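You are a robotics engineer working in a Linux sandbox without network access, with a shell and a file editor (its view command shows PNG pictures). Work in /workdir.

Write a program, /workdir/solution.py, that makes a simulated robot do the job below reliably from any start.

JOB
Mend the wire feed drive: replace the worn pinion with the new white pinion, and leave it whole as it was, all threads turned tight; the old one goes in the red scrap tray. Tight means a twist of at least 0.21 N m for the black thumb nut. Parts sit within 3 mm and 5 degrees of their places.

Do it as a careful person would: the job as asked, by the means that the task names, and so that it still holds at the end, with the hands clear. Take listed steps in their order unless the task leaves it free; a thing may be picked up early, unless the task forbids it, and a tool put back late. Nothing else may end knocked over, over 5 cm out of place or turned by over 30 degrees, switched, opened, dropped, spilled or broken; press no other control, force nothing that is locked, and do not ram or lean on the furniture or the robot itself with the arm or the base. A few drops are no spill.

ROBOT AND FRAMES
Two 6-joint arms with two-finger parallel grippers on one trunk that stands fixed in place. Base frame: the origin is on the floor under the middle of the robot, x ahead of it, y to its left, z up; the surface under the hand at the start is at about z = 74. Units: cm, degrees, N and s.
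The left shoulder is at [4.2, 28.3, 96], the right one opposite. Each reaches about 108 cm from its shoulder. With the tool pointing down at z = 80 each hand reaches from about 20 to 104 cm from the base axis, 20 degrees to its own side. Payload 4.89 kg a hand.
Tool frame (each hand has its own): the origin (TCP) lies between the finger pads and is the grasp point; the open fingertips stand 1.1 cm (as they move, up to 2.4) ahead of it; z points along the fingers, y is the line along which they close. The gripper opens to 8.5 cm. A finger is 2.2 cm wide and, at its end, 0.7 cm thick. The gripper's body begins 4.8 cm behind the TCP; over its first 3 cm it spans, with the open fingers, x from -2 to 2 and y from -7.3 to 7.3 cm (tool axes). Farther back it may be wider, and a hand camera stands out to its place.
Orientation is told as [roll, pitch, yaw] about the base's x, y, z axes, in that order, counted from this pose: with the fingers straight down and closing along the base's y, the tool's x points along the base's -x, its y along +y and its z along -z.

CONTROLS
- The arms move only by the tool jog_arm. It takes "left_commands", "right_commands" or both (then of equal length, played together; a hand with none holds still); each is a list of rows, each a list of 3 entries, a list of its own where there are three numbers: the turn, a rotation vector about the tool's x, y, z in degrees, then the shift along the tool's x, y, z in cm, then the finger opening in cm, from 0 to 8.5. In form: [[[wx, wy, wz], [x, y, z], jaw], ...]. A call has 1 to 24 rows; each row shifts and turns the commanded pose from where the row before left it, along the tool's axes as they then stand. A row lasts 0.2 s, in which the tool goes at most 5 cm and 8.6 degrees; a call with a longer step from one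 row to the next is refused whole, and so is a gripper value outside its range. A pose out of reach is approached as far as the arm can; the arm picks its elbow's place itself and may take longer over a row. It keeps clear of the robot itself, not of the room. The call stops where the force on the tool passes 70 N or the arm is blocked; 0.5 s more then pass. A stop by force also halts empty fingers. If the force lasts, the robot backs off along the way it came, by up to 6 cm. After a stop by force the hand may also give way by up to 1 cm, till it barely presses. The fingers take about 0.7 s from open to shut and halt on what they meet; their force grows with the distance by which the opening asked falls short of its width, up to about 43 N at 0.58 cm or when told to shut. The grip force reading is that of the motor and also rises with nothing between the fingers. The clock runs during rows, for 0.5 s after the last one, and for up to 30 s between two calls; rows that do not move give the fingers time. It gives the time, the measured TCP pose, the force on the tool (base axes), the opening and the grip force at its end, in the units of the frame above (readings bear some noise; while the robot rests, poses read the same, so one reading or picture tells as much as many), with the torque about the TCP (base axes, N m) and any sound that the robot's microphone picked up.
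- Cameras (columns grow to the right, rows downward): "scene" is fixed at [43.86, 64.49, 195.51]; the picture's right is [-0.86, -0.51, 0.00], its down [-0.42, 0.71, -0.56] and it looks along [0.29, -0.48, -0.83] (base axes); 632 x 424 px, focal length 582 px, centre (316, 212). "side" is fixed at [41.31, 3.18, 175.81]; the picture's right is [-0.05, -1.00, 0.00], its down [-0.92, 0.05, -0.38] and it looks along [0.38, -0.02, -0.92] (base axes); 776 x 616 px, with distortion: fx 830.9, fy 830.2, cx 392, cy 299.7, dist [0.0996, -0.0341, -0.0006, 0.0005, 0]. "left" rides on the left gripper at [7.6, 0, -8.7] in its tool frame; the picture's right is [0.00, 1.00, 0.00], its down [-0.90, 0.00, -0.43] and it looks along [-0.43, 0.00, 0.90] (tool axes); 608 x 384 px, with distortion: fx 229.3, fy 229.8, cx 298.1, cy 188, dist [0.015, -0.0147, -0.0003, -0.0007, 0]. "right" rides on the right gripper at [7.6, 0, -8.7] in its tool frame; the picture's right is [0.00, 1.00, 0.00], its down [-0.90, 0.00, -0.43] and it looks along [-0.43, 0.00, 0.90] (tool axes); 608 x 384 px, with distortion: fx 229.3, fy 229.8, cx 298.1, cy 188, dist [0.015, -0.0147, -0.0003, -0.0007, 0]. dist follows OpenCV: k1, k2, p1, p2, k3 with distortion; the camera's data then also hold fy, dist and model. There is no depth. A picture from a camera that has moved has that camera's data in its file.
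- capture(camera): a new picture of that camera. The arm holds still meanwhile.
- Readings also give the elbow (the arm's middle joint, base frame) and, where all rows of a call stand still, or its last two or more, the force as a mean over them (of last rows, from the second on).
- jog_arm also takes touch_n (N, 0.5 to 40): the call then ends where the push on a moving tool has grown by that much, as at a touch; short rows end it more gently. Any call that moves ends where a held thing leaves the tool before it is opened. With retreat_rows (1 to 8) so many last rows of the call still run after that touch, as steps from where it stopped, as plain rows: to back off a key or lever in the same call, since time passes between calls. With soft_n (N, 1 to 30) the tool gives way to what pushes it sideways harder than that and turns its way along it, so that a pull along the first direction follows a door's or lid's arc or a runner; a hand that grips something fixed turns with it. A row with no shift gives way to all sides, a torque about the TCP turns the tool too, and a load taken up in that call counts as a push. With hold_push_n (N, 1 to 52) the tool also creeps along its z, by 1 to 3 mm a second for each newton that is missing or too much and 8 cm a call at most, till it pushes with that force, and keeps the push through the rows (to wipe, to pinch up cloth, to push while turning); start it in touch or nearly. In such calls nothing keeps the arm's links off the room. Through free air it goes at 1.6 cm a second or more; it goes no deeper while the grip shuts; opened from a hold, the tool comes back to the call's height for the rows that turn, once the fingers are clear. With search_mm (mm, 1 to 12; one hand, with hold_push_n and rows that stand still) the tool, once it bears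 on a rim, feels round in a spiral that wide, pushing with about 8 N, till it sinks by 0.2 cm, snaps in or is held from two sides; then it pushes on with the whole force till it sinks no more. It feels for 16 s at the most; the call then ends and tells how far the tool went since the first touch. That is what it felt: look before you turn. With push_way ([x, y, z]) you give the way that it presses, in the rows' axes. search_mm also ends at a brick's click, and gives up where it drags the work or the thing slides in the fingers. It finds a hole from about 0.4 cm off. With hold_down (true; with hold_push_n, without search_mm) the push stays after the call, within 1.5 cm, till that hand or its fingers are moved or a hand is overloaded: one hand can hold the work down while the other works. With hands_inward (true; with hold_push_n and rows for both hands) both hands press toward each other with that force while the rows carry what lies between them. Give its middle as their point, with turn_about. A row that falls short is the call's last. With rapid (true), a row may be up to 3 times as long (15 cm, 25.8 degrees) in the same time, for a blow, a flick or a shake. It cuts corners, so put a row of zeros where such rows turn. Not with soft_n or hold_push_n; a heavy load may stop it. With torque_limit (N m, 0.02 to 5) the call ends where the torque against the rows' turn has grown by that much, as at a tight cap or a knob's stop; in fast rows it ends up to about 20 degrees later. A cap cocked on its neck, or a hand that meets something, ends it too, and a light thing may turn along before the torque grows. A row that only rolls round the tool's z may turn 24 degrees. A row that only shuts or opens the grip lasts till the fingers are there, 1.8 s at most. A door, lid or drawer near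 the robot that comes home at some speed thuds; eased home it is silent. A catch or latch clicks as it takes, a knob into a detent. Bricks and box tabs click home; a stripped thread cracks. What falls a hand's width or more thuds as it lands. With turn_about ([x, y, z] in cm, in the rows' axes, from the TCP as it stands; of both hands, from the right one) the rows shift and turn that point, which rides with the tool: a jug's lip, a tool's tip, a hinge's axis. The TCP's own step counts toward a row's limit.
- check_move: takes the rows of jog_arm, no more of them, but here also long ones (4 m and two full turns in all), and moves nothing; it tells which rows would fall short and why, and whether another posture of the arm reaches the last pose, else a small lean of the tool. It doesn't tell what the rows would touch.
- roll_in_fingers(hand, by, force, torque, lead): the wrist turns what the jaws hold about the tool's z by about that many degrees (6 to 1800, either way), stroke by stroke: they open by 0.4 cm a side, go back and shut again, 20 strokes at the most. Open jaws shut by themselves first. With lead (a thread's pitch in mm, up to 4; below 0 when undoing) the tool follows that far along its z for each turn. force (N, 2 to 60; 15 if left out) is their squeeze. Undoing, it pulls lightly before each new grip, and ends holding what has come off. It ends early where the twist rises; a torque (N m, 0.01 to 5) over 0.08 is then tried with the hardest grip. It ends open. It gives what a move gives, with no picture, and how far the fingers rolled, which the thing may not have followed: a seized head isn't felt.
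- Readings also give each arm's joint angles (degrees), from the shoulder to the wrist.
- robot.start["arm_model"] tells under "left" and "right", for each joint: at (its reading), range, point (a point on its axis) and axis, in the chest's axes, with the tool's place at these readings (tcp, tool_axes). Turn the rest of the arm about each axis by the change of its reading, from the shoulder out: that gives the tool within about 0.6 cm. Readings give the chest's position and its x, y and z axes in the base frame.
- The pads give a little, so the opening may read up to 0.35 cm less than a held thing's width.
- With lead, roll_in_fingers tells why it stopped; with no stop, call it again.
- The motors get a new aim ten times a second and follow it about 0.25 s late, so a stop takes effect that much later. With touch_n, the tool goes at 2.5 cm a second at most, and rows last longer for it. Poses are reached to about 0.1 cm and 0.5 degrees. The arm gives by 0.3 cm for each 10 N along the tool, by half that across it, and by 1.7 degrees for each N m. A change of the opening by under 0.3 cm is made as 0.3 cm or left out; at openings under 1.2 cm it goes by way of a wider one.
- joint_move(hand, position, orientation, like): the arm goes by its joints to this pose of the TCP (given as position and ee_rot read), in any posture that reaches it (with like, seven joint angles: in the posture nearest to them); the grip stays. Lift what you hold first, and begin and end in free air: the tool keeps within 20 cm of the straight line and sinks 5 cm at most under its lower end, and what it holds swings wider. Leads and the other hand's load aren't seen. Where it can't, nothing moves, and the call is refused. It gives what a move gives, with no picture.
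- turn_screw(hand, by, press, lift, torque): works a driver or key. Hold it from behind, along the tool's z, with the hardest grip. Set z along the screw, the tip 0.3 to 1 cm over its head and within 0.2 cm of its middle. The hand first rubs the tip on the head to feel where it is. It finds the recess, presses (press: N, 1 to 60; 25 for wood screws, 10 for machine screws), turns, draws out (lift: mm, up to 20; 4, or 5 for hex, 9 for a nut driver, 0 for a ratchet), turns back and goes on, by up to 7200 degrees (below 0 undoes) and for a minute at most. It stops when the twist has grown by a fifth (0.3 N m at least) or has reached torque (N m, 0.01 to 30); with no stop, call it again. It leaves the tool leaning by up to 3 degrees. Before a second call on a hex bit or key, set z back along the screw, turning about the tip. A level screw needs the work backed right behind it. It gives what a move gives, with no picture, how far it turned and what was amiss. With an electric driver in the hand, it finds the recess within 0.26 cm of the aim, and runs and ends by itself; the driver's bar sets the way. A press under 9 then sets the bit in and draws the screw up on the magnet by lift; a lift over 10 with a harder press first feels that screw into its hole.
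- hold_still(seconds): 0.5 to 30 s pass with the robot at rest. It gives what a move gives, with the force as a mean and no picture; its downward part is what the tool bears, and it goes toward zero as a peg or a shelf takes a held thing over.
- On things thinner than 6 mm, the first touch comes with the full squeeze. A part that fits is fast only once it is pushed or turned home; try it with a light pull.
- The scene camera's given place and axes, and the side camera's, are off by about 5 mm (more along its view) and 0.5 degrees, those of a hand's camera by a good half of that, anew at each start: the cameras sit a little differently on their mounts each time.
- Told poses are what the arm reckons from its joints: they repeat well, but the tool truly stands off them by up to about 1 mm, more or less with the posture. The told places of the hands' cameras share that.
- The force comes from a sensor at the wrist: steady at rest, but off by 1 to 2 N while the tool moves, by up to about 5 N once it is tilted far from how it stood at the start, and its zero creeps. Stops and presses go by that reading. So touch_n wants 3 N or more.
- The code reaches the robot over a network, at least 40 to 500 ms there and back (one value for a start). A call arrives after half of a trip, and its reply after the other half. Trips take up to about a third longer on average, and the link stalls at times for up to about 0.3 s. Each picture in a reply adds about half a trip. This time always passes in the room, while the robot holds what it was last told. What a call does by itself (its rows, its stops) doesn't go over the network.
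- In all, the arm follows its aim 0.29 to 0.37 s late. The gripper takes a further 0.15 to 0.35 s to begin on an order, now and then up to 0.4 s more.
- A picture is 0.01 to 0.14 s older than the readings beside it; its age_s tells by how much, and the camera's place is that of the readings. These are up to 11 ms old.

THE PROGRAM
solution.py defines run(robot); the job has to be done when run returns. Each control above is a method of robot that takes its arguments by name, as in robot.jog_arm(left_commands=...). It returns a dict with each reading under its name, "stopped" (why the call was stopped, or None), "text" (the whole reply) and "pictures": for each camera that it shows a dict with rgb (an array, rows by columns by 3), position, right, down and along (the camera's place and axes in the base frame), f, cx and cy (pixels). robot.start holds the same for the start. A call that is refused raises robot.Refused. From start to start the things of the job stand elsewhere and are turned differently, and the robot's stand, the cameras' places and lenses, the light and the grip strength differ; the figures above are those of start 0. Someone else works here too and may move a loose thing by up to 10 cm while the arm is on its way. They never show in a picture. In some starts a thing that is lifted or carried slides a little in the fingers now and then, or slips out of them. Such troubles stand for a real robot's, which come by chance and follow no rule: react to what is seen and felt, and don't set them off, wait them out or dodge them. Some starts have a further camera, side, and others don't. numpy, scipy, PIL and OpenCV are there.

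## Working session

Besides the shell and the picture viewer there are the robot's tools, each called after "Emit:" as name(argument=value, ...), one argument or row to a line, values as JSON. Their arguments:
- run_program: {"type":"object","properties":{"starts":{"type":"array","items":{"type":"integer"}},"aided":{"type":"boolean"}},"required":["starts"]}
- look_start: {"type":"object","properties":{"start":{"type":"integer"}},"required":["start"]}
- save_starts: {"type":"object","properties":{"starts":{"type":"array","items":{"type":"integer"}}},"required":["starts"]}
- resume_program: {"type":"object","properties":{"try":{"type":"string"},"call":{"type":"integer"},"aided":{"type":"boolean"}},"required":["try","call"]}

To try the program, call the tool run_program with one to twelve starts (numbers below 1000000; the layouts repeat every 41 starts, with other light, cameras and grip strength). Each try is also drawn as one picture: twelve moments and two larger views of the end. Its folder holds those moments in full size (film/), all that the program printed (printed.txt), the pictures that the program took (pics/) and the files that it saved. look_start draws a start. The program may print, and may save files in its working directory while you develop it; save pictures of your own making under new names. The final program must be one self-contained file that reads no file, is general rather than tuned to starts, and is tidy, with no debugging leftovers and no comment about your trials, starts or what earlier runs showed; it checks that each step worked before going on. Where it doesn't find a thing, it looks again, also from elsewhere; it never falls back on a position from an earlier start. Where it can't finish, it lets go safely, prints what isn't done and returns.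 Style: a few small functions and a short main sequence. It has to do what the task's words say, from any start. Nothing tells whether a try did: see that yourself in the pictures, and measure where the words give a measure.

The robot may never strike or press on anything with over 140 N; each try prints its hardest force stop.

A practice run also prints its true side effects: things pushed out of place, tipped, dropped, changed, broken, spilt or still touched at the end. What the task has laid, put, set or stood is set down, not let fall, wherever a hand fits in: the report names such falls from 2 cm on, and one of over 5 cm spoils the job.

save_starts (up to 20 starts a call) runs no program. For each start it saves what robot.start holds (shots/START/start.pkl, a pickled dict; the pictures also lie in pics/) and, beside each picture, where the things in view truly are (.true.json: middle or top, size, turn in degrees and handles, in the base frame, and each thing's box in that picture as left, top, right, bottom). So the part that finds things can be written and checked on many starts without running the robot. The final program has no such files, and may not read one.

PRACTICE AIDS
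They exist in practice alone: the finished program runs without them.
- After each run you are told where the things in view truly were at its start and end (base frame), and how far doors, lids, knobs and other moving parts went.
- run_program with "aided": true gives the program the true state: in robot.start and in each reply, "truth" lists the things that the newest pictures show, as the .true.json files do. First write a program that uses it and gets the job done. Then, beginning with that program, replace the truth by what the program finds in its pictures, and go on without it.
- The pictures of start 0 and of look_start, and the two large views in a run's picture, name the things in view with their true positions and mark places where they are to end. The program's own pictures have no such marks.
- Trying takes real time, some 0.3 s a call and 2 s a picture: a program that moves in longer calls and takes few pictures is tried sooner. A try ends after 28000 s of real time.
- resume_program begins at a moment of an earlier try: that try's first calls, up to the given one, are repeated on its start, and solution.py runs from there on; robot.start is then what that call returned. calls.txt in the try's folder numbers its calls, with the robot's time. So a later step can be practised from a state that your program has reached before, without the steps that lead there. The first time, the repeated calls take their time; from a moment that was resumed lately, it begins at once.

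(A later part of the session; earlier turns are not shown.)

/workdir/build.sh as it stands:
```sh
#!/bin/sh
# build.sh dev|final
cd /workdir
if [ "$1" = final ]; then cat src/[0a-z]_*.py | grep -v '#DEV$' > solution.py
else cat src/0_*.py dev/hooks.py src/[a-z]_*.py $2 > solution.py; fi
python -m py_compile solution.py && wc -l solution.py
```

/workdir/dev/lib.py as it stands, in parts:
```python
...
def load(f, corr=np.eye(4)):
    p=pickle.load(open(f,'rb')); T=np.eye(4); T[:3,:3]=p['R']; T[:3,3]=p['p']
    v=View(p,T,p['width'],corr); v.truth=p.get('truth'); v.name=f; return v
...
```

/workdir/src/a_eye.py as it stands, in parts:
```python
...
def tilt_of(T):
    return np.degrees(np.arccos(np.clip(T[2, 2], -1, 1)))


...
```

```bash
cd /workdir && cat > dev/x_upright.py <<'E'


_lying = lying_poses
def lying_poses(part):
    return (T for T in _lying(part) if tilt_of(T) < 1)
E
./build.sh dev dev/x_upright.py
```

```text
1028 solution.py
```

Emit:
run_program(
  starts=[42,43,44,45],
  aided=true,
)

```text
start 42: the program ran to its end; ended at 777 s after 458 calls; force stops 0; side effects: none; picture: runs/013_start42/film.png
truly, at the start (base frame, cm): white pinion middle [77.1, 12.6, 74.9], turned 11.0 degrees; brass wire guide middle [74.8, -5.0, 83.1], turned -90.0 degrees; red bearing bar middle [72.0, -5.0, 84.9], turned -90.0 degrees; steel feed roller middle [72.0, -1.8, 83.1], turned -90.0 degrees; steel feed roller middle [72.0, -8.2, 83.1], turned -90.0 degrees; black thumb nut middle [72.0, -1.8, 86.2], turned -90.0 degrees; black thumb nut middle [72.0, -8.2, 86.2], turned -90.0 degrees; worn pinion middle [72.0, -5.0, 82.0], turned -90.0 degrees; scrap top [75.0, -37.0, 74.4], turned -90.0 degrees; red scrap tray middle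 [75.0, -37.0, 75.5], turned -90.0 degrees
truly, at the end (base frame, cm): white pinion middle [72.0, -5.0, 82.0], turned -13.0 degrees; brass wire guide middle [43.5, -13.2, 75.1], turned -90.0 degrees; red bearing bar middle [44.0, -1.2, 74.5], turned -90.0 degrees; steel feed roller middle [46.0, 12.9, 75.2], turned -90.0 degrees; steel feed roller middle [53.9, 6.9, 75.2], turned -90.0 degrees; blue pinion cap middle [58.0, -15.1, 74.6], turned -90.0 degrees; black thumb nut middle [52.0, -9.1, 74.8], turned 140.0 degrees; black thumb nut middle [52.0, -1.2, 74.8], turned 137.0 degrees; worn pinion middle [75.5, -37.1, 75.3], turned -90.0 degrees; scrap top [75.0, -37.0, 74.4], turned -90.0 degrees; red scrap tray middle [75.0, -37.0, 75.5], turned -90.0 degrees; leaflet middle [105.6, 4.3, 87.3], turned -92.0 degrees
the left hand did not get to [ 72. -23. 100.]
the left hand did not get to [ 72. -23. 100.]
the left hand did not get to [ 72. -23. 100.]
the left hand did not get to [ 72. -23. 100.]
the left hand did not get to [ 72. -23. 100.]
the left hand did not get to [ 72. -23. 100.]
the left hand did not get to [ 72. -23. 100.]
the left hand did not get to [ 72. -23. 100.]
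the left hand did not get to [ 72. -23. 100.]
the left hand did not get to [ 72. -23. 100.]
the left hand did not get to [ 72. -23. 100.]
not done: gave up after 12 tries

start 43: the program ran to its end; ended at 1102 s after 496 calls; force stops 0; side effects: none; picture: runs/013_start43/film.png
truly, at the start (base frame, cm): white pinion middle [85.5, 28.5, 74.9], turned 126.0 degrees; brass wire guide middle [84.9, 15.0, 83.1], turned -90.0 degrees; red bearing bar middle [82.0, 15.0, 84.9], turned -90.0 degrees; steel feed roller middle [82.0, 18.2, 83.1], turned -90.0 degrees; steel feed roller middle [82.0, 11.8, 83.1], turned -90.0 degrees; black thumb nut middle [82.0, 18.2, 86.2], turned -90.0 degrees; black thumb nut middle [82.0, 11.8, 86.2], turned -90.0 degrees; worn pinion middle [82.0, 15.0, 82.0], turned -90.0 degrees; scrap top [85.0, -17.0, 74.4], turned -90.0 degrees
truly, at the end (base frame, cm): white pinion middle [82.0, 15.0, 82.0], turned -42.0 degrees; brass wire guide middle [84.9, 15.0, 83.1], turned -90.0 degrees; red bearing bar middle [82.0, 14.9, 84.9], turned -90.0 degrees; steel feed roller middle [82.0, 18.2, 83.1], turned -90.0 degrees; steel feed roller middle [82.0, 11.8, 83.1], turned -90.0 degrees; blue pinion cap middle [82.0, 15.0, 83.6], turned -90.0 degrees; black thumb nut middle [82.0, 18.2, 86.2], turned 124.0 degrees; black thumb nut middle [82.0, 11.8, 86.2], turned 116.0 degrees; worn pinion middle [84.7, -17.5, 75.3], turned -90.0 degrees; scrap top [85.0, -17.0, 74.4], turned -90.0 degrees
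the bearing bar slipped from the fingers
the left thumb nut slipped from the fingers
done

start 44: the program ran to its end; ended at 851 s after 487 calls; force stops 0; side effects: none; picture: runs/013_start44/film.png
truly, at the start (base frame, cm): white pinion middle [71.7, 21.6, 74.9], turned 146.0 degrees; brass wire guide middle [79.8, 5.0, 83.1], turned -90.0 degrees; red bearing bar middle [77.0, 5.0, 84.9], turned -90.0 degrees; steel feed roller middle [77.0, 8.2, 83.1], turned -90.0 degrees; steel feed roller middle [77.0, 1.8, 83.1], turned -90.0 degrees; black thumb nut middle [77.0, 8.2, 86.2], turned -90.0 degrees; black thumb nut middle [77.0, 1.8, 86.2], turned -90.0 degrees; worn pinion middle [77.0, 5.0, 82.0], turned -90.0 degrees; scrap top [80.0, -27.0, 74.4], turned -90.0 degrees
truly, at the end (base frame, cm): white pinion middle [77.0, 5.0, 82.0], turned 146.0 degrees; brass wire guide middle [48.3, -3.1, 75.1], turned -90.0 degrees; red bearing bar middle [49.0, 9.0, 74.5], turned -90.0 degrees; steel feed roller middle [55.2, 21.0, 75.2], turned -90.0 degrees; steel feed roller middle [63.1, 14.9, 75.2], turned -90.0 degrees; blue pinion cap middle [62.5, -5.0, 74.6], turned -82.0 degrees; black thumb nut middle [57.0, 1.0, 74.8], turned 85.0 degrees; black thumb nut middle [57.0, 8.9, 74.8], turned 135.0 degrees; worn pinion middle [80.0, -27.3, 75.3], turned -90.0 degrees; scrap top [80.0, -27.0, 74.4], turned -90.0 degrees; red scrap tray middle [80.0, -27.0, 75.5], turned -90.0 degrees; leaflet middle [109.0, 10.5, 87.3], turned -102.0 degrees
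the left thumb nut slipped from the fingers
the cap slipped from the fingers
the left hand did not get to [ 77. -13. 100.]
the left hand did not get to [ 77. -13. 100.]
the left hand did not get to [ 77. -13. 100.]
the left hand did not get to [ 77. -13. 100.]
the left hand did not get to [ 77. -13. 100.]
the left hand did not get to [ 77. -13. 100.]
the left hand did not get to [ 77. -13. 100.]
the left hand did not get to [ 77. -13. 100.]
the left hand did not get to [ 77. -13. 100.]
the left hand did not get to [ 77. -13. 100.]
the left hand did not get to [ 77. -13. 100.]
not done: gave up after 12 tries

start 45: the program ran to its end; ended at 838 s after 455 calls; force stops 0; side effects: none; picture: runs/013_start45/film.png
truly, at the start (base frame, cm): white pinion middle [72.5, 22.4, 74.9], turned -108.0 degrees; brass wire guide middle [74.8, 0.0, 83.1], turned -90.0 degrees; red bearing bar middle [72.0, 0.0, 84.9], turned -90.0 degrees; steel feed roller middle [72.0, 3.2, 83.1], turned -90.0 degrees; steel feed roller middle [72.0, -3.2, 83.1], turned -90.0 degrees; black thumb nut middle [72.0, 3.2, 86.2], turned -90.0 degrees; black thumb nut middle [72.0, -3.2, 86.2], turned -90.0 degrees; worn pinion middle [72.0, 0.0, 82.0], turned -90.0 degrees; scrap top [75.0, -32.0, 74.4], turned -90.0 degrees; red scrap tray middle [75.0, -32.0, 75.5], turned -90.0 degrees
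truly, at the end (base frame, cm): white pinion middle [72.0, 0.0, 82.0], turned -108.0 degrees; brass wire guide middle [43.4, -0.3, 75.1], turned -90.0 degrees; red bearing bar middle [43.9, 11.9, 74.5], turned -90.0 degrees; steel feed roller middle [53.9, 17.9, 75.2], turned -90.0 degrees; steel feed roller middle [57.9, 9.8, 75.2], turned -90.0 degrees; blue pinion cap middle [57.9, 0.0, 74.6], turned -90.0 degrees; black thumb nut middle [51.8, -4.2, 74.8], turned 138.0 degrees; black thumb nut middle [51.8, 3.8, 74.8], turned 140.0 degrees; worn pinion middle [74.9, -32.3, 75.3], turned -90.0 degrees; scrap top [75.0, -32.0, 74.4], turned -90.0 degrees; red scrap tray middle [75.0, -32.0, 75.5], turned -90.0 degrees
the left hand did not get to [ 72. -18.  99.]
the left hand did not get to [ 72. -18.  99.]
the left hand did not get to [ 72. -18.  99.]
the left hand did not get to [ 72. -18.  99.]
the left hand did not get to [ 72. -18.  99.]
the left hand did not get to [ 72. -18.  99.]
the left hand did not get to [ 72. -18.  99.]
the left hand did not get to [ 72. -18.  99.]
the left hand did not get to [ 72. -18.  99.]
the left hand did not get to [ 72. -18.  99.]
the left hand did not get to [ 72. -18.  99.]
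not done: gave up after 12 tries
```

```bash
cd /workdir && cat > dev/lg.sh <<'E'
#!/bin/sh
grep -v '^ *[0-9.]*       \.' /workdir/runs/$1/log.txt | grep -v ' view ' | cut -c1-${2:-170}
E
chmod +x dev/lg.sh; dev/lg.sh 013_start43 | grep -v 'truth' | awk '!/twist/ || /0\.3|0\.4/' | cut -c1-150| head -230
```

```text
   3.0 == find_drive []
   5.2 drive_in [(631, array([82.14, 14.62, 73.77,  0.  ,  0.  , -0.36])), (367, array([ 81.23,  14.65,  74.4 ,   0.  ,   0.  , 175.48]))]
  22.1 calibrate [81.93 15.04 74.    0.    0.   -0.19] [ 0.15 -0.03 -0.59  0.02  0.22  0.04] 0.8103228976101409 3583
  30.2 calibrate [81.93 15.04 73.92  0.    0.   -0.19] [ 0.15 -0.07 -0.52  0.02  0.22  0.04] 0.8101296698689971 3582
  32.0 == take_off ['right thumb nut']
 118.1 unscrewed 2163.7038397512924
 129.7 set down right thumb nut height 0.06
 132.6 == take_off ['right thumb nut']
 137.4   guess right thumb nut score 153 found 0.80 n 186 colour 0.76 tilt 0 [-20.08   3.92   0.     0.     0.     0.19] of 2
 137.4 found right thumb nut [-20.08   3.92   0.     0.     0.     0.19] tilt 0
 137.4 == take_off ['left thumb nut']
 222.9 unscrewed 2162.0944149217603
 235.0 set down left thumb nut height 0.08
 237.8 == take_off ['left thumb nut']
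 242.7   guess left thumb nut score 141 found 0.74 n 185 colour 0.76 tilt 0 [-28.04   3.96   0.08   0.1    0.3    0.09] of 2
 242.7 found left thumb nut [-28.04   3.96   0.08   0.1    0.3    0.09] tilt 0
 242.7 == take_off ['bearing bar']
 266.4 set down bearing bar height 0.03
 269.3 == take_off ['bearing bar']
 276.1   guess bearing bar score 582 found 0.88 n 364 colour 0.91 tilt 0 [-14.03  14.06   0.04   0.1   -0.3   -0.1 ] of 13
 276.1 found bearing bar [-14.03  14.06   0.04   0.1   -0.3   -0.1 ] tilt 0
 276.1 == take_off ['right feed roller']
 302.5 set down right feed roller height 0.02
 305.3 == take_off ['right feed roller']
 312.1   guess right feed roller score 413 found 0.81 n 555 colour 0.79 tilt 0 [-14.06  -2.06   0.03  -0.1    0.     0.09] of 5
 312.1   guess right feed roller score -50 found 0.27 n 280 colour 0.20 tilt 0 [ -1.98 -27.15  -0.     0.     0.     0.19] of 5
 312.1   guess right feed roller score -210 found 0.16 n 526 colour 0.09 tilt 0 [-13.95   8.52  -0.     0.     0.     0.19] of 5
 312.1 found right feed roller [-14.06  -2.06   0.03  -0.1    0.     0.09] tilt 0
 312.1 == take_off ['left feed roller']
 338.0 set down left feed roller height 0.11
 340.8 == take_off ['left feed roller']
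 347.6   guess left feed roller score 420 found 0.82 n 555 colour 0.79 tilt 0 [-24.18  11.98   0.11   0.     0.2    0.19] of 5
 347.6   guess left feed roller score -11 found 0.28 n 173 colour 0.17 tilt 0 [-13.21  -1.61  -0.     0.     0.     0.19] of 5
 347.6   guess left feed roller score -118 found 0.21 n 438 colour 0.08 tilt 0 [-16.01  10.15  -0.     0.     0.     0.19] of 5
 347.6 found left feed roller [-24.18  11.98   0.11   0.     0.2    0.19] tilt 0
 347.6 == take_off ['wire guide']
 373.3 set down wire guide height 0.03
 376.2 == take_off ['wire guide']
 381.0   guess wire guide score 265 found 0.80 n 308 colour 0.89 tilt 0 [-24.02  -4.03   0.05  -0.    -0.2    0.1 ] of 13
 381.0   guess wire guide score 85 found 0.34 n 292 colour 0.75 tilt 0 [-23.9   -4.03  -0.     0.     0.    28.8 ] of 13
 381.0 found wire guide [-24.02  -4.03   0.05  -0.    -0.2    0.1 ] tilt 0
 381.0 == take_off ['cap']
 406.2 set down cap height -0.01
 409.1 == take_off ['cap']
 416.0   guess cap score 102 found 0.79 n 112 colour 0.96 tilt 0 [-17.96  -9.99  -0.01  -0.2    0.1   -0.21] of 2
 416.0 found cap [-17.96  -9.99  -0.01  -0.2    0.1   -0.21] tilt 0
 416.0 == take_off ['worn pinion']
 443.6 set down worn pinion height -0.01
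 446.4 == take_off ['worn pinion']
 453.3   guess worn pinion score 173 found 0.68 n 276 colour 0.80 tilt 0 [-21.99 -20.1   -0.    -0.1   -0.2    0.09] of 6
 453.3   guess worn pinion score 10 found 0.58 n 34 colour 0.39 tilt 0 [-13.33  -2.28  -0.     0.     0.     0.19] of 6
 453.3   guess worn pinion score 10 found 0.85 n 22 colour 0.11 tilt 0 [-23.52  11.88   0.     0.     0.     0.19] of 6
 453.3 found worn pinion [-21.99 -20.1   -0.    -0.1   -0.2    0.09] tilt 0
 459.1 == look_at_worn ['worn pinion']
 465.5   guess worn pinion score 164 found 0.60 n 280 colour 0.84 tilt 0 [-22.46 -20.15   0.02   0.     0.     0.19] of 5
 465.5   guess worn pinion score 2 found 0.31 n 138 colour 0.39 tilt 0 [ -1.19 -36.64   0.     0.     0.     0.19] of 5
 465.5   guess worn pinion score -5 found 0.41 n 137 colour 0.17 tilt 0 [-14.87  -0.89  -0.     0.     0.     0.19] of 5
 465.5 found worn pinion [-22.46 -20.15   0.02   0.     0.     0.19] tilt 0
 478.3 calibrate [59.6  -4.92 73.94  0.    0.    0.  ] [-0.03  0.2  -0.47 -0.12 -0.03  0.1 ] 0.5699944441301642 437
 478.3 == scrap ['worn pinion']
 483.2 tray [ 84.6  -17.3   73.92   0.     0.     0.08]
 488.7   guess worn pinion score 139 found 0.55 n 277 colour 0.81 tilt 0 [-22.24 -20.     0.02   0.     0.     0.19] of 4
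 488.7   guess worn pinion score 10 found 0.49 n 63 colour 0.26 tilt 0 [-13.48  -0.36   0.     0.     0.     0.19] of 4
 488.7 found worn pinion [-22.24 -20.     0.02   0.     0.     0.19] tilt 0
 505.8 set down worn pinion height 0.01
 508.6 == scrap ['worn pinion']
 513.6 tray [ 84.46 -17.29  73.92   0.     0.     0.78]
 518.8   guess worn pinion score 147 found 0.51 n 277 colour 0.90 tilt 0 [  2.82 -32.86   0.4    0.     0.     0.19] of 2
 518.8 found worn pinion [  2.82 -32.86   0.4    0.     0.     0.19] tilt 0
 523.7 == put_on ['white pinion']
 529.5   guess white pinion score 86 found 0.75 n 147 colour 0.96 tilt 0 [ 3.5  13.45  0.    0.    0.    0.19] of 2
 529.5   guess white pinion score 1 found 0.36 n 22 colour 0.00 tilt 0 [ 11.2  -14.61  -0.     0.     0.     0.19] of 2
 534.0   guess white pinion score 141 found 0.63 n 290 colour 0.81 tilt 0 [ 3.47 13.53  0.    0.    0.    0.19] of 7
 534.0   guess white pinion score 20 found 0.27 n 276 colour 0.59 tilt 0 [6.47 8.93 7.05 0.   0.   0.19] of 7
 534.0   guess white pinion score 10 found 0.33 n 275 colour 0.43 tilt 0 [7.33 6.95 7.05 0.   0.   0.19] of 7
 534.0 found white pinion [ 3.47 13.53  0.    0.    0.    0.19] tilt 0
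 559.2 insert white pinion (0, 0) height 0.03 
 562.2 == put_on ['white pinion']
 568.1   guess white pinion score 61 found 0.61 n 265 colour 0.29 tilt 0 [-0.03 -0.04  7.26  0.    0.    0.  ] of 5
 568.1   guess white pinion score -21 found 0.24 n 222 colour 0.34 tilt 0 [ 7.14 -7.8   7.05  0.    0.    0.19] of 5
 568.1   guess white pinion score -28 found 0.12 n 249 colour 0.52 tilt 0 [ 3.52 -3.27  7.05  0.    0.    0.19] of 5
 571.1   guess white pinion score 81 found 0.79 n 132 colour 0.81 tilt 0 [-0.01 -0.06  7.2   0.    0.    0.  ] of 2
 575.8   guess white pinion score 77 found 0.66 n 265 colour 0.29 tilt 0 [-0.03 -0.03  7.14  0.    0.    0.  ] of 5
 575.8   guess white pinion score -1 found 0.36 n 152 colour 0.33 tilt 0 [-13.12  -1.39  -0.     0.     0.     0.19] of 5
 575.8   guess white pinion score -17 found 0.21 n 255 colour 0.46 tilt 0 [ 6.26 -8.08  7.05  0.    0.    0.19] of 5
 579.2   guess white pinion score 56 found 0.73 n 106 colour 0.61 tilt 0 [-0.1  -0.12  7.13  0.    0.    0.  ] of 7
 579.2   guess white pinion score 4 found 0.80 n 9 colour 0.35 tilt 0 [-14.85  -2.51   0.     0.     0.     0.19] of 7
 579.2   guess white pinion score 1 found 0.36 n 23 colour 0.00 tilt 0 [ 10.9  -14.72  -0.     0.     0.     0.19] of 7
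 584.0   guess white pinion score 73 found 0.64 n 267 colour 0.30 tilt 0 [-0.01 -0.02  7.2   0.    0.    0.  ] of 5
 584.0   guess white pinion score -8 found 0.28 n 225 colour 0.38 tilt 0 [ 7.17 -8.11  7.05  0.    0.    0.19] of 5
 584.0   guess white pinion score -31 found 0.15 n 132 colour 0.00 tilt 0 [ 12.78 -12.62  -0.     0.     0.     0.19] of 5
 587.2   guess white pinion score 66 found 0.79 n 105 colour 0.72 tilt 0 [0.   0.02 7.13 0.   0.   0.  ] of 3
 587.2   guess white pinion score 21 found 0.69 n 48 colour 0.36 tilt 0 [ 5.36 16.71 -0.    0.    0.    0.19] of 3
 592.5   guess white pinion score 69 found 0.63 n 266 colour 0.30 tilt 0 [-0.04 -0.03  7.25  0.    0.    0.  ] of 4
 592.5   guess white pinion score -28 found 0.18 n 264 colour 0.43 tilt 0 [ 6.14 -7.98  7.05  0.    0.    0.19] of 4
 592.5   guess white pinion score -30 found 0.16 n 133 colour 0.00 tilt 0 [ 11.31 -12.69  -0.     0.     0.     0.19] of 4
 597.3   guess white pinion score 53 found 0.82 n 88 colour 0.63 tilt 0 [-0.09 -0.06  7.13  0.    0.    0.  ] of 8
 597.3   guess white pinion score 18 found 0.62 n 50 colour 0.27 tilt 0 [ -0.08 -17.97  -0.     0.     0.     0.19] of 8
 597.3   guess white pinion score 11 found 0.27 n 127 colour 0.69 tilt 0 [0.14 9.12 7.05 0.   0.   0.19] of 8
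 602.3   guess white pinion score 177 found 0.73 n 262 colour 0.83 tilt 0 [0.01 0.04 7.24 0.   0.   0.  ] of 7
 602.3   guess white pinion score 13 found 0.71 n 29 colour 0.38 tilt 0 [-14.88  -2.33  -0.     0.     0.     0.19] of 7
 602.3   guess white pinion score -11 found 0.22 n 97 colour 0.05 tilt 0 [  5.22 -15.65  -0.     0.     0.     0.19] of 7
 602.3 found white pinion [0.01 0.04 7.24 0.   0.   0.  ] tilt 0
 602.3 == put_on ['cap']
 609.2   guess cap score 103 found 0.80 n 112 colour 0.95 tilt 0 [-17.98  -9.99  -0.     0.     0.     0.19] of 2
 609.2 found cap [-17.98  -9.99  -0.     0.     0.     0.19] tilt 0
 627.7 insert cap (0, 0) height -0.02 snap
 629.8 cap ['', 'snap', ''] -0.03143058975479107
 632.9 == put_on ['cap']
 638.7   guess cap score 106 found 0.81 n 107 colour 0.94 tilt 0 [-0.04 -0.    9.08  0.    0.    0.  ] of 3
 638.7   guess cap score 3 found 0.38 n 47 colour 0.41 tilt 0 [0.99 0.64 7.05 0.   0.   0.19] of 3
 638.7 found cap [-0.04 -0.    9.08  0.    0.    0.  ] tilt 0
 638.7 == put_on ['wire guide']
 644.3   guess wire guide score 276 found 0.83 n 308 colour 0.89 tilt 0 [-24.02  -4.04   0.01   0.     0.    -0.31] of 13
 644.3 found wire guide [-24.02  -4.04   0.01   0.     0.    -0.31] tilt 0
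 662.0 insert wire guide (0, 0) height 1.28 
 665.5 insert wire guide (0.16, 0) height 1.33 
 669.9 insert wire guide (-0.16, 0) height 0.03 
 673.0 == put_on ['wire guide']
 677.4   guess wire guide score 231 found 0.81 n 278 colour 0.80 tilt 0 [ 3.42 -0.02  8.04  0.    0.   -0.36] of 26
 677.4   guess wire guide score -17 found 0.26 n 227 colour 0.39 tilt 0 [  3.54  -1.11   7.05   0.     0.   -92.11] of 26
 677.4 found wire guide [ 3.42 -0.02  8.04  0.    0.   -0.36] tilt 0
 677.4 == put_on ['left feed roller']
 685.0   guess left feed roller score 421 found 0.82 n 554 colour 0.79 tilt 0 [-24.2   11.97   0.12   0.     0.2    0.19] of 7
 685.0   guess left feed roller score -2 found 0.28 n 137 colour 0.20 tilt 0 [-13.36  -2.97  -0.     0.     0.     0.19] of 7
 685.0   guess left feed roller score -66 found 0.20 n 266 colour 0.09 tilt 0 [-15.91  17.18   0.     0.     0.     0.19] of 7
 685.0 found left feed roller [-24.2   11.97   0.12   0.     0.2    0.19] tilt 0
 704.5 insert left feed roller (0, 0) height 0.11 
 707.4 == put_on ['left feed roller']
 713.2   guess left feed roller score 438 found 0.79 n 529 colour 0.94 tilt 0 [-0.09  3.15  8.    0.    0.    0.  ] of 3
 713.2   guess left feed roller score -76 found 0.14 n 181 colour 0.02 tilt 0 [ -1.79 -32.49   0.4    0.     0.     0.19] of 3
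 713.2 found left feed roller [-0.09  3.15  8.    0.    0.    0.  ] tilt 0
 713.2 == put_on ['right feed roller']
 718.4   guess right feed roller score 404 found 0.79 n 555 colour 0.78 tilt 0 [-14.06  -2.05   0.06  -0.1    0.     0.09] of 6
 718.4   guess right feed roller score -7 found 0.37 n 204 colour 0.29 tilt 0 [ -2.15 -27.18   0.4    0.     0.     0.19] of 6
 718.4   guess right feed roller score -201 found 0.18 n 533 colour 0.09 tilt 0 [-14.23   8.6   -0.     0.     0.     0.19] of 6
 718.4 found right feed roller [-14.06  -2.05   0.06  -0.1    0.     0.09] tilt 0
 737.5 insert right feed roller (0, 0) height 0.07 
 740.3 == put_on ['right feed roller']
 746.1   guess right feed roller score 433 found 0.78 n 528 colour 0.94 tilt 0 [-0.05 -3.21  8.01  0.    0.    0.  ] of 6
 746.1   guess right feed roller score -93 found 0.17 n 258 colour 0.03 tilt 0 [ -1.65 -32.9    0.4    0.     0.     0.19] of 6
 746.1   guess right feed roller score -112 found 0.19 n 423 colour 0.12 tilt 0 [ -1.92 -26.53   0.4    0.     0.     0.19] of 6
 746.1 found right feed roller [-0.05 -3.21  8.01  0.    0.    0.  ] tilt 0
 746.1 == put_on ['bearing bar']
 752.4   guess bearing bar score 593 found 0.91 n 364 colour 0.91 tilt 0 [-14.03  14.07   0.04   0.1   -0.3   -0.1 ] of 13
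 752.4 found bearing bar [-14.03  14.07   0.04   0.1   -0.3   -0.1 ] tilt 0
 764.4 TROUBLE the bearing bar slipped from the fingers [-10.97  10.88   7.2   -0.2   -0.4   90.09]
 767.8 == put_on ['bearing bar']
 773.7   guess bearing bar score 438 found 0.82 n 345 colour 0.95 tilt 0 [-13.4   14.08   0.     0.     0.    -0.32] of 38
 773.7   guess bearing bar score 52 found 0.41 n 111 colour 0.79 tilt 0 [  4.46 -32.76   0.4    0.     0.   -87.16] of 38
 773.7   guess bearing bar score 40 found 0.30 n 126 colour 0.79 tilt 0 [  3.92 -32.72   0.4    0.     0.    60.5 ] of 38
 773.7 found bearing bar [-13.4   14.08   0.     0.     0.    -0.32] tilt 0
 793.2 insert bearing bar (0, 0) height -0.01 
 796.1 == put_on ['bearing bar']
 801.9   guess bearing bar score 641 found 0.80 n 331 colour 0.93 tilt 0 [-0.02 -0.06 10.4   0.    0.    0.1 ] of 38
 801.9   guess bearing bar score 106 found 0.22 n 159 colour 0.92 tilt 0 [  4.12 -28.09   0.4    0.     0.    92.21] of 38
 801.9   guess bearing bar score 93 found 0.49 n 121 colour 0.78 tilt 0 [2.02 1.06 7.05 0.   0.   0.11] of 38
 801.9 found bearing bar [-0.02 -0.06 10.4   0.    0.    0.1 ] tilt 0
 801.9 == put_on ['left thumb nut']
 811.6   guess left thumb nut score 153 found 0.79 n 185 colour 0.78 tilt 0 [-28.05   3.96   0.08   0.1    0.3    0.09] of 2
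 811.6 found left thumb nut [-28.05   3.96   0.08   0.1    0.3    0.09] tilt 0
 822.7 TROUBLE the left thumb nut slipped from the fingers [-10.57   3.42  16.39  -0.    -0.2   -0.01]
 825.0 == put_on ['left thumb nut']
 828.8   guess left thumb nut score 141 found 0.86 n 185 colour 0.77 tilt 0 [-10.85   3.34   0.     0.     0.     0.19] of 6
 828.8   guess left thumb nut score 7 found 0.42 n 56 colour 0.13 tilt 0 [ -0.25 -13.54   0.     0.     0.     0.19] of 6
 828.8   guess left thumb nut score 5 found 0.51 n 47 colour 0.12 tilt 0 [5.42 1.18 7.05 0.   0.   0.19] of 6
 828.8 found left thumb nut [-10.85   3.34   0.     0.     0.     0.19] tilt 0
 842.2 insert left thumb nut (0, 0) height 0.79 
 851.8 stroke 290  0.03 2.76 88.69 0.6968744012719128
 862.5 stroke 580  0.03 2.76 88.53 0.603125189100453
 873.0 stroke 870  0.02 2.76 88.44 0.509375189100453
 883.3 stroke 1161  0.02 2.76 88.31 0.4153828607672665
 893.9 stroke 1451  0.04 2.76 88.18 0.32142452743393335
 904.5 stroke 1742  0.04 2.76 88.19 0.2275011587301492
 920.4 stroke 2032  0.03 2.71 88.07 0.1337520677636519
 936.6 stroke 2322  0.12 2.76 88.06 0.03982875966161714
 946.0 stroke 2352 stopped in row 3 (left hand): the torque -0.23 2.69 88.05 0.038354712301824634
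 947.4   twist 122 [0.33]
 950.1 == put_on ['left thumb nut']
 956.7   guess left thumb nut score 207 found 0.74 n 186 colour 0.91 tilt 0 [-0.03  3.2  11.45  0.    0.    0.  ] of 6
 956.7   guess left thumb nut score -20 found 0.19 n 114 colour 0.39 tilt 0 [ 1.35 -9.09  7.05  0.    0.    0.19] of 6
 956.7   guess left thumb nut score -26 found 0.17 n 93 colour 0.05 tilt 0 [ 5.69 11.56  0.    0.    0.    0.19] of 6
 956.7 found left thumb nut [-0.03  3.2  11.45  0.    0.    0.  ] tilt 0
 956.7 == put_on ['right thumb nut']
 962.4   guess right thumb nut score 157 found 0.83 n 186 colour 0.76 tilt 0 [-20.09   3.9    0.01   0.     0.     0.19] of 2
 962.4 found right thumb nut [-20.09   3.9    0.01   0.     0.     0.19] tilt 0
 976.9 insert right thumb nut (0, 0) height 0.75 
 986.3 stroke 289  0.03 2.71 88.58 0.6583570344022007
 996.9 stroke 579  0.02 2.76 88.53 0.5646073374182947
1007.2 stroke 870  0.01 2.71 88.46 0.47075280713877987
1017.6 stroke 1160  0.04 2.76 88.34 0.37679447380544673
1028.0 stroke 1451  0.02 2.71 88.18 0.28294030713877305
1043.7 stroke 1740  0.01 2.81 88.1 0.18929447380544673
1059.9 stroke 2030  0.01 2.69 88.09 0.09568342329608015
1075.9 stroke 2319  0.1 2.81 88.13 0.002038195980162527
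1084.8 stroke 2353 stopped in row 4 (left hand): the torque -0.3 2.69 87.93 0.0019346585958999185
1086.3   twist 118 [0.3]
1087.7   twist 114 [0.3, 0.34]
1090.4 == put_on ['right thumb nut']
1096.8   guess right thumb nut score 208 found 0.75 n 184 colour 0.91 tilt 0 [-0.   -3.21 11.44  0.    0.    0.  ] of 4
1096.8   guess right thumb nut score 6 found 0.33 n 85 colour 0.50 tilt 0 [1.48 7.45 7.05 0.   0.   0.19] of 4
1096.8   guess right thumb nut score -57 found 0.18 n 121 colour 0.00 tilt 0 [ -2.   -30.49   0.4    0.     0.     0.19] of 4
1096.8 found right thumb nut [-0.   -3.21 11.44  0.    0.    0.  ] tilt 0
```

```bash
cd /workdir && grep -B4 -m2 'TROUBLE the left hand' runs/013_start42/log.txt | cut -c1-220; grep -h 'slipped' -B3 -A12 runs/013_start44/log.txt | grep -v view | cut -c1-200 | head -50; grep -h 'insert' runs/013_*/log.txt; grep -h twist runs/013_*/log.txt
```

```text
 543.0   guess truth white pinion [0.01 0.09 7.98] yaw -13.0 tilt 0
 543.0   guess truth worn pinion [  3.39 -32.02   1.28] yaw -90.0 tilt 0
 545.3       . l [ 71.85 -16.46  99.45  -0.1   -0.4    0.1 ] w 8.53 F [-0.6, 0.3, -0.2] T 0.01   
 546.2       . l [ 71.77 -16.73  99.4   -0.2   -0.5    0.1 ] w 8.53 F [-0.3, 0.4, -0.5] T 0.04   
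 546.2 TROUBLE the left hand did not get to [ 72. -23. 100.] [ -0.26 -11.63  25.38  -0.2   -0.5   -0.11]
--
 565.6   guess truth white pinion [0.01 0.09 7.98] yaw -13.0 tilt 0
 565.6   guess truth worn pinion [  3.39 -32.02   1.28] yaw -90.0 tilt 0
 567.9       . l [ 71.9  -16.44  99.52  -0.2   -0.3    0.1 ] w 8.53 F [-0.7, 0.3, -0.3] T 0.0   
 568.8       . l [ 71.77 -16.67  99.48  -0.3   -0.4    0.1 ] w 8.53 F [-0.3, 0.1, -0.1] T 0.01   
 568.8 TROUBLE the left hand did not get to [ 72. -23. 100.] [ -0.26 -11.57  25.46  -0.3   -0.4   -0.11]
 219.2 unscrewed 2431.800349043697
 220.5       . l [ 76.99   8.19  90.47   0.     0.2  135.2 ] w 2.76 F [-0.5, 0.4, -1.0] T -0.01 {'touch_n': 30}  
 223.9       . l [66.28  4.36 86.96  0.    0.2  62.4 ] w 0.0 F [-0.2, 0.5, 0.0] T 0.01  stopped in row 13 (left hand): the held thing left the tool; 
 223.9 TROUBLE the left thumb nut slipped from the fingers [-10.77  -0.64  12.89   0.     0.2   62.47]
 225.2       . l [66.28  4.31 86.94 -0.1   0.2  62.4 ] w 1.08 F [-0.5, 0.7, -0.1] T 0.01   
 226.5       . l [66.24  4.33 91.55 -0.1   0.2  62.4 ] w 1.08 F [-0.8, 0.2, -0.5] T -0.01   
 226.5 == take_off ['left thumb nut']
 229.2       . l [66.28  9.36 91.56 -0.2   0.3   0.2 ] w 8.48 F [-0.6, 0.2, -0.3] T -0.01   
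 231.1       . l [66.28 -0.63 91.57  0.2  -0.1  -0.2 ] w 8.48 F [-0.3, 0.8, -1.0] T 0.0   
 231.1   guess left thumb nut score 133 found 0.81 n 185 colour 0.77 tilt 0 [-10.54  -0.6    0.     0.     0.     0.07] of 5
 231.1   guess left thumb nut score 18 found 0.49 n 191 colour 0.24 tilt 0 [-5.48 16.37  0.    0.    0.    0.07] of 5
 231.1   guess left thumb nut score 7 found 0.44 n 49 colour 0.33 tilt 0 [17.51 -6.87 -0.    0.    0.    0.07] of 5
 231.1   guess truth black thumb nut [-10.55  -0.6    0.73] yaw 84.0 tilt 0
 231.1   guess truth black thumb nut [-20.06   3.89   0.73] yaw 135.0 tilt 0
--
 400.8       . l [77.01  4.98 85.59  0.5  -0.1  90.  ] w 1.88 F [-2.0, 0.5, 0.6] T -0.03   
 404.8       . l [77.05  4.97 90.33  0.3  -0.1  90.  ] w 1.88 F [-0.8, 0.1, 0.2] T -0.01 {'touch_n': 30}  pop
 408.3       . l [63.07 -5.05 80.4   0.2  -0.1  90.  ] w 0.0 F [-0.7, 0.4, -0.1] T 0.0  stopped in row 14 (left hand): the held thing left the tool; 
 408.3 TROUBLE the cap slipped from the fingers [-13.97 -10.06   6.33   0.2   -0.1   90.07]
 409.6       . l [63.06 -5.05 80.39  0.2  -0.1  90.  ] w 1.08 F [-0.8, -0.1, -0.2] T 0.0   
 411.5       . l [63.06 -5.05 91.52  0.2   0.   90.  ] w 1.08 F [-0.9, 0.0, 0.2] T -0.01   
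 411.5 == take_off ['cap']
 415.4       . l [62.99 -0.03 84.08  0.1   0.1   0.2 ] w 8.52 F [-1.1, 0.3, 0.9] T 0.0   
 417.5       . l [ 63.09 -10.11  84.01  -0.1    0.1   -0.3 ] w 8.52 F [-1.2, 0.3, -0.1] T -0.02   
 417.5   guess cap score 101 found 0.87 n 114 colour 0.88 tilt 0 [ -7.38 -11.09   0.     0.     0.     0.07] of 2
 417.5   guess cap score -101 found 0.02 n 113 colour 0.00 tilt 0 [-13.96 -10.07   3.81   0.1    0.2    0.07] of 2
 417.5   guess truth blue pinion cap [ -7.44 -11.1    0.53] yaw -145.0 tilt 180
 419.8       . l [69.62 -1.06 91.68  0.2  -0.2   0.2 ] w 8.52 F [-1.0, -0.4, 0.3] T -0.01   
 521.0 insert white pinion (0, 0) height 0.02 
 559.2 insert white pinion (0, 0) height 0.03 
 627.7 insert cap (0, 0) height -0.02 snap
 662.0 insert wire guide (0, 0) height 1.28 
 665.5 insert wire guide (0.16, 0) height 1.33 
 669.9 insert wire guide (-0.16, 0) height 0.03 
 704.5 insert left feed roller (0, 0) height 0.11 
 737.5 insert right feed roller (0, 0) height 0.07 
 793.2 insert bearing bar (0, 0) height -0.01 
 842.2 insert left thumb nut (0, 0) height 0.79 
 976.9 insert right thumb nut (0, 0) height 0.75 
 578.5 insert white pinion (0, 0) height -0.01 
 546.7 insert white pinion (0, 0) height -0.02 
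 947.4   twist 122 [0.33]
1086.3   twist 118 [0.3]
1087.7   twist 114 [0.3, 0.34]
```

```bash
cd /workdir && python - <<'E'
import json,glob,numpy as np
rows=[]
for s in range(40):
    th={}
    for f in glob.glob(f'shots/{s}/pics/*.true.json'):
        for t in json.load(open(f))['things']: th[t['name']]=t
    c=np.array(th['red bearing bar']['centre'][:2]) if 'red bearing bar' in th else None
    w=np.array(th['white pinion']['centre'][:2]) if 'white pinion' in th else None
    if c is None or w is None: print(s,'?',c,w); continue
    rows.append((s,*c,*(w-c),np.hypot(*(c-[6,42])),np.hypot(*(w-[6,42])),np.hypot(*(w-[6,-42]))))
rows.sort(key=lambda r:-r[6])
for r in rows: print(' '.join('%6.1f'%v for v in r))
E
```

```text
  13.0   77.0    0.0   11.6   14.4   82.5   87.1  100.0
  28.0   87.0   15.0   -5.6  -14.8   85.4   86.2   86.4
  15.0   72.0   10.0    6.5  -14.5   73.3   86.1   81.6
  23.0   82.0    0.0    7.8   25.9   86.8   85.3  107.9
  24.0   82.0    0.0    4.7   14.6   86.8   85.2   98.6
  25.0   77.0   15.0    2.1  -16.4   76.0   85.0   83.6
  11.0   77.0    0.0   10.1   18.1   82.5   84.5  100.9
  18.0   82.0   10.0    7.6   26.4   82.5   83.8  114.6
  32.0   77.0    5.0    8.6   17.7   80.1   81.9  102.6
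  19.0   77.0   15.0    9.6   16.8   76.0   81.2  109.3
   2.0   82.0   15.0    3.5   13.5   80.7   80.6  106.3
  36.0   87.0   10.0   -2.1   18.6   87.1   80.0  105.9
  27.0   77.0    0.0    6.0   21.5   82.5   79.7   99.8
  39.0   77.0    0.0    3.2   13.1   82.5   79.6   92.4
   9.0   82.0    0.0  -10.9   -1.4   86.8   78.2   76.7
   1.0   72.0   -5.0    5.1   17.6   81.0   76.9   89.6
   7.0   77.0    5.0    4.4   23.0   80.1   76.7  102.9
  29.0   87.0   10.0  -13.0   -2.6   87.1   76.3   84.0
   0.0   77.0   10.0    0.7   13.9   77.9   73.9   97.4
   6.0   67.0    5.0    8.6   12.6   71.3   73.8   91.6
  35.0   82.0   15.0   -2.7   19.7   80.7   73.7  106.1
  16.0   82.0    5.0  -10.2    4.2   84.5   73.5   83.4
  10.0   87.0   15.0   -9.7   16.3   85.4   72.1  102.3
  12.0   72.0    5.0    2.7   17.4   75.7   71.4   94.2
   4.0   72.0    0.0    0.5   22.4   78.2   69.3   92.6
   3.0   77.0    5.0   -5.3   16.6   80.1   68.8   91.4
  37.0   72.0    0.0   -1.7   18.1   78.2   68.6   88.0
   5.0   72.0    0.0  -10.9    1.3   78.2   68.5   70.1
  14.0   72.0    0.0   -3.6   14.3   78.2   68.3   84.0
  34.0   67.0    5.0    1.5   13.8   71.3   66.7   87.2
  33.0   77.0   25.0   -7.4    0.7   73.0   65.7   92.9
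  31.0   77.0   10.0   -8.1   13.3   77.9   65.6   90.7
  21.0   67.0   15.0    2.0   13.6   66.7   64.4   94.6
  20.0   72.0    5.0   -4.2   27.8   75.7   62.5   97.0
  22.0   67.0   10.0   -0.4   17.9   68.9   62.2   92.5
  26.0   72.0    5.0   -6.6   20.0   75.7   61.8   89.5
  38.0   72.0    5.0  -10.3   12.7   75.7   60.8   81.6
  30.0   77.0   15.0  -18.1    3.7   76.0   57.8   80.5
  17.0   67.0   10.0   -4.9   25.7   68.9   56.5   95.8
   8.0   72.0   10.0  -18.8   12.5   73.3   51.1   79.9
```

```bash
cd /workdir && grep -A7 -m1 'TROUBLE the left hand' runs/013_start42/log.txt | cut -c1-160; grep -n -i 'check_move' -r runs/*/calls.txt | head -3; grep -rh -i -A2 'short' runs/00[1-5]*/printed.txt | head -20 | cut -c1-400
```

```text
 546.2 TROUBLE the left hand did not get to [ 72. -23. 100.] [ -0.26 -11.63  25.38  -0.2   -0.5   -0.11]
 547.1       . l [ 71.77 -16.72  99.38  -0.2   -0.5    0.1 ] w 8.53 F [-0.4, 0.3, -0.5] T 0.04   
 548.0       . l [ 71.77 -16.72  99.38  -0.2   -0.5    0.1 ] w 8.53 F [-0.2, 0.3, -0.6] T 0.03   
 548.0 == put_on ['white pinion']
 550.2       . l [71.98 -0.06 91.49 -0.1  -0.2   0.1 ] w 8.53 F [-0.2, -0.3, -0.3] T 0.01   
 550.2 view 53
 552.0       . l [ 71.99 -10.1   91.52  -0.1   -0.1    0.1 ] w 8.53 F [-0.6, 0.3, -0.1] T 0.01   
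 552.0 view 54
```

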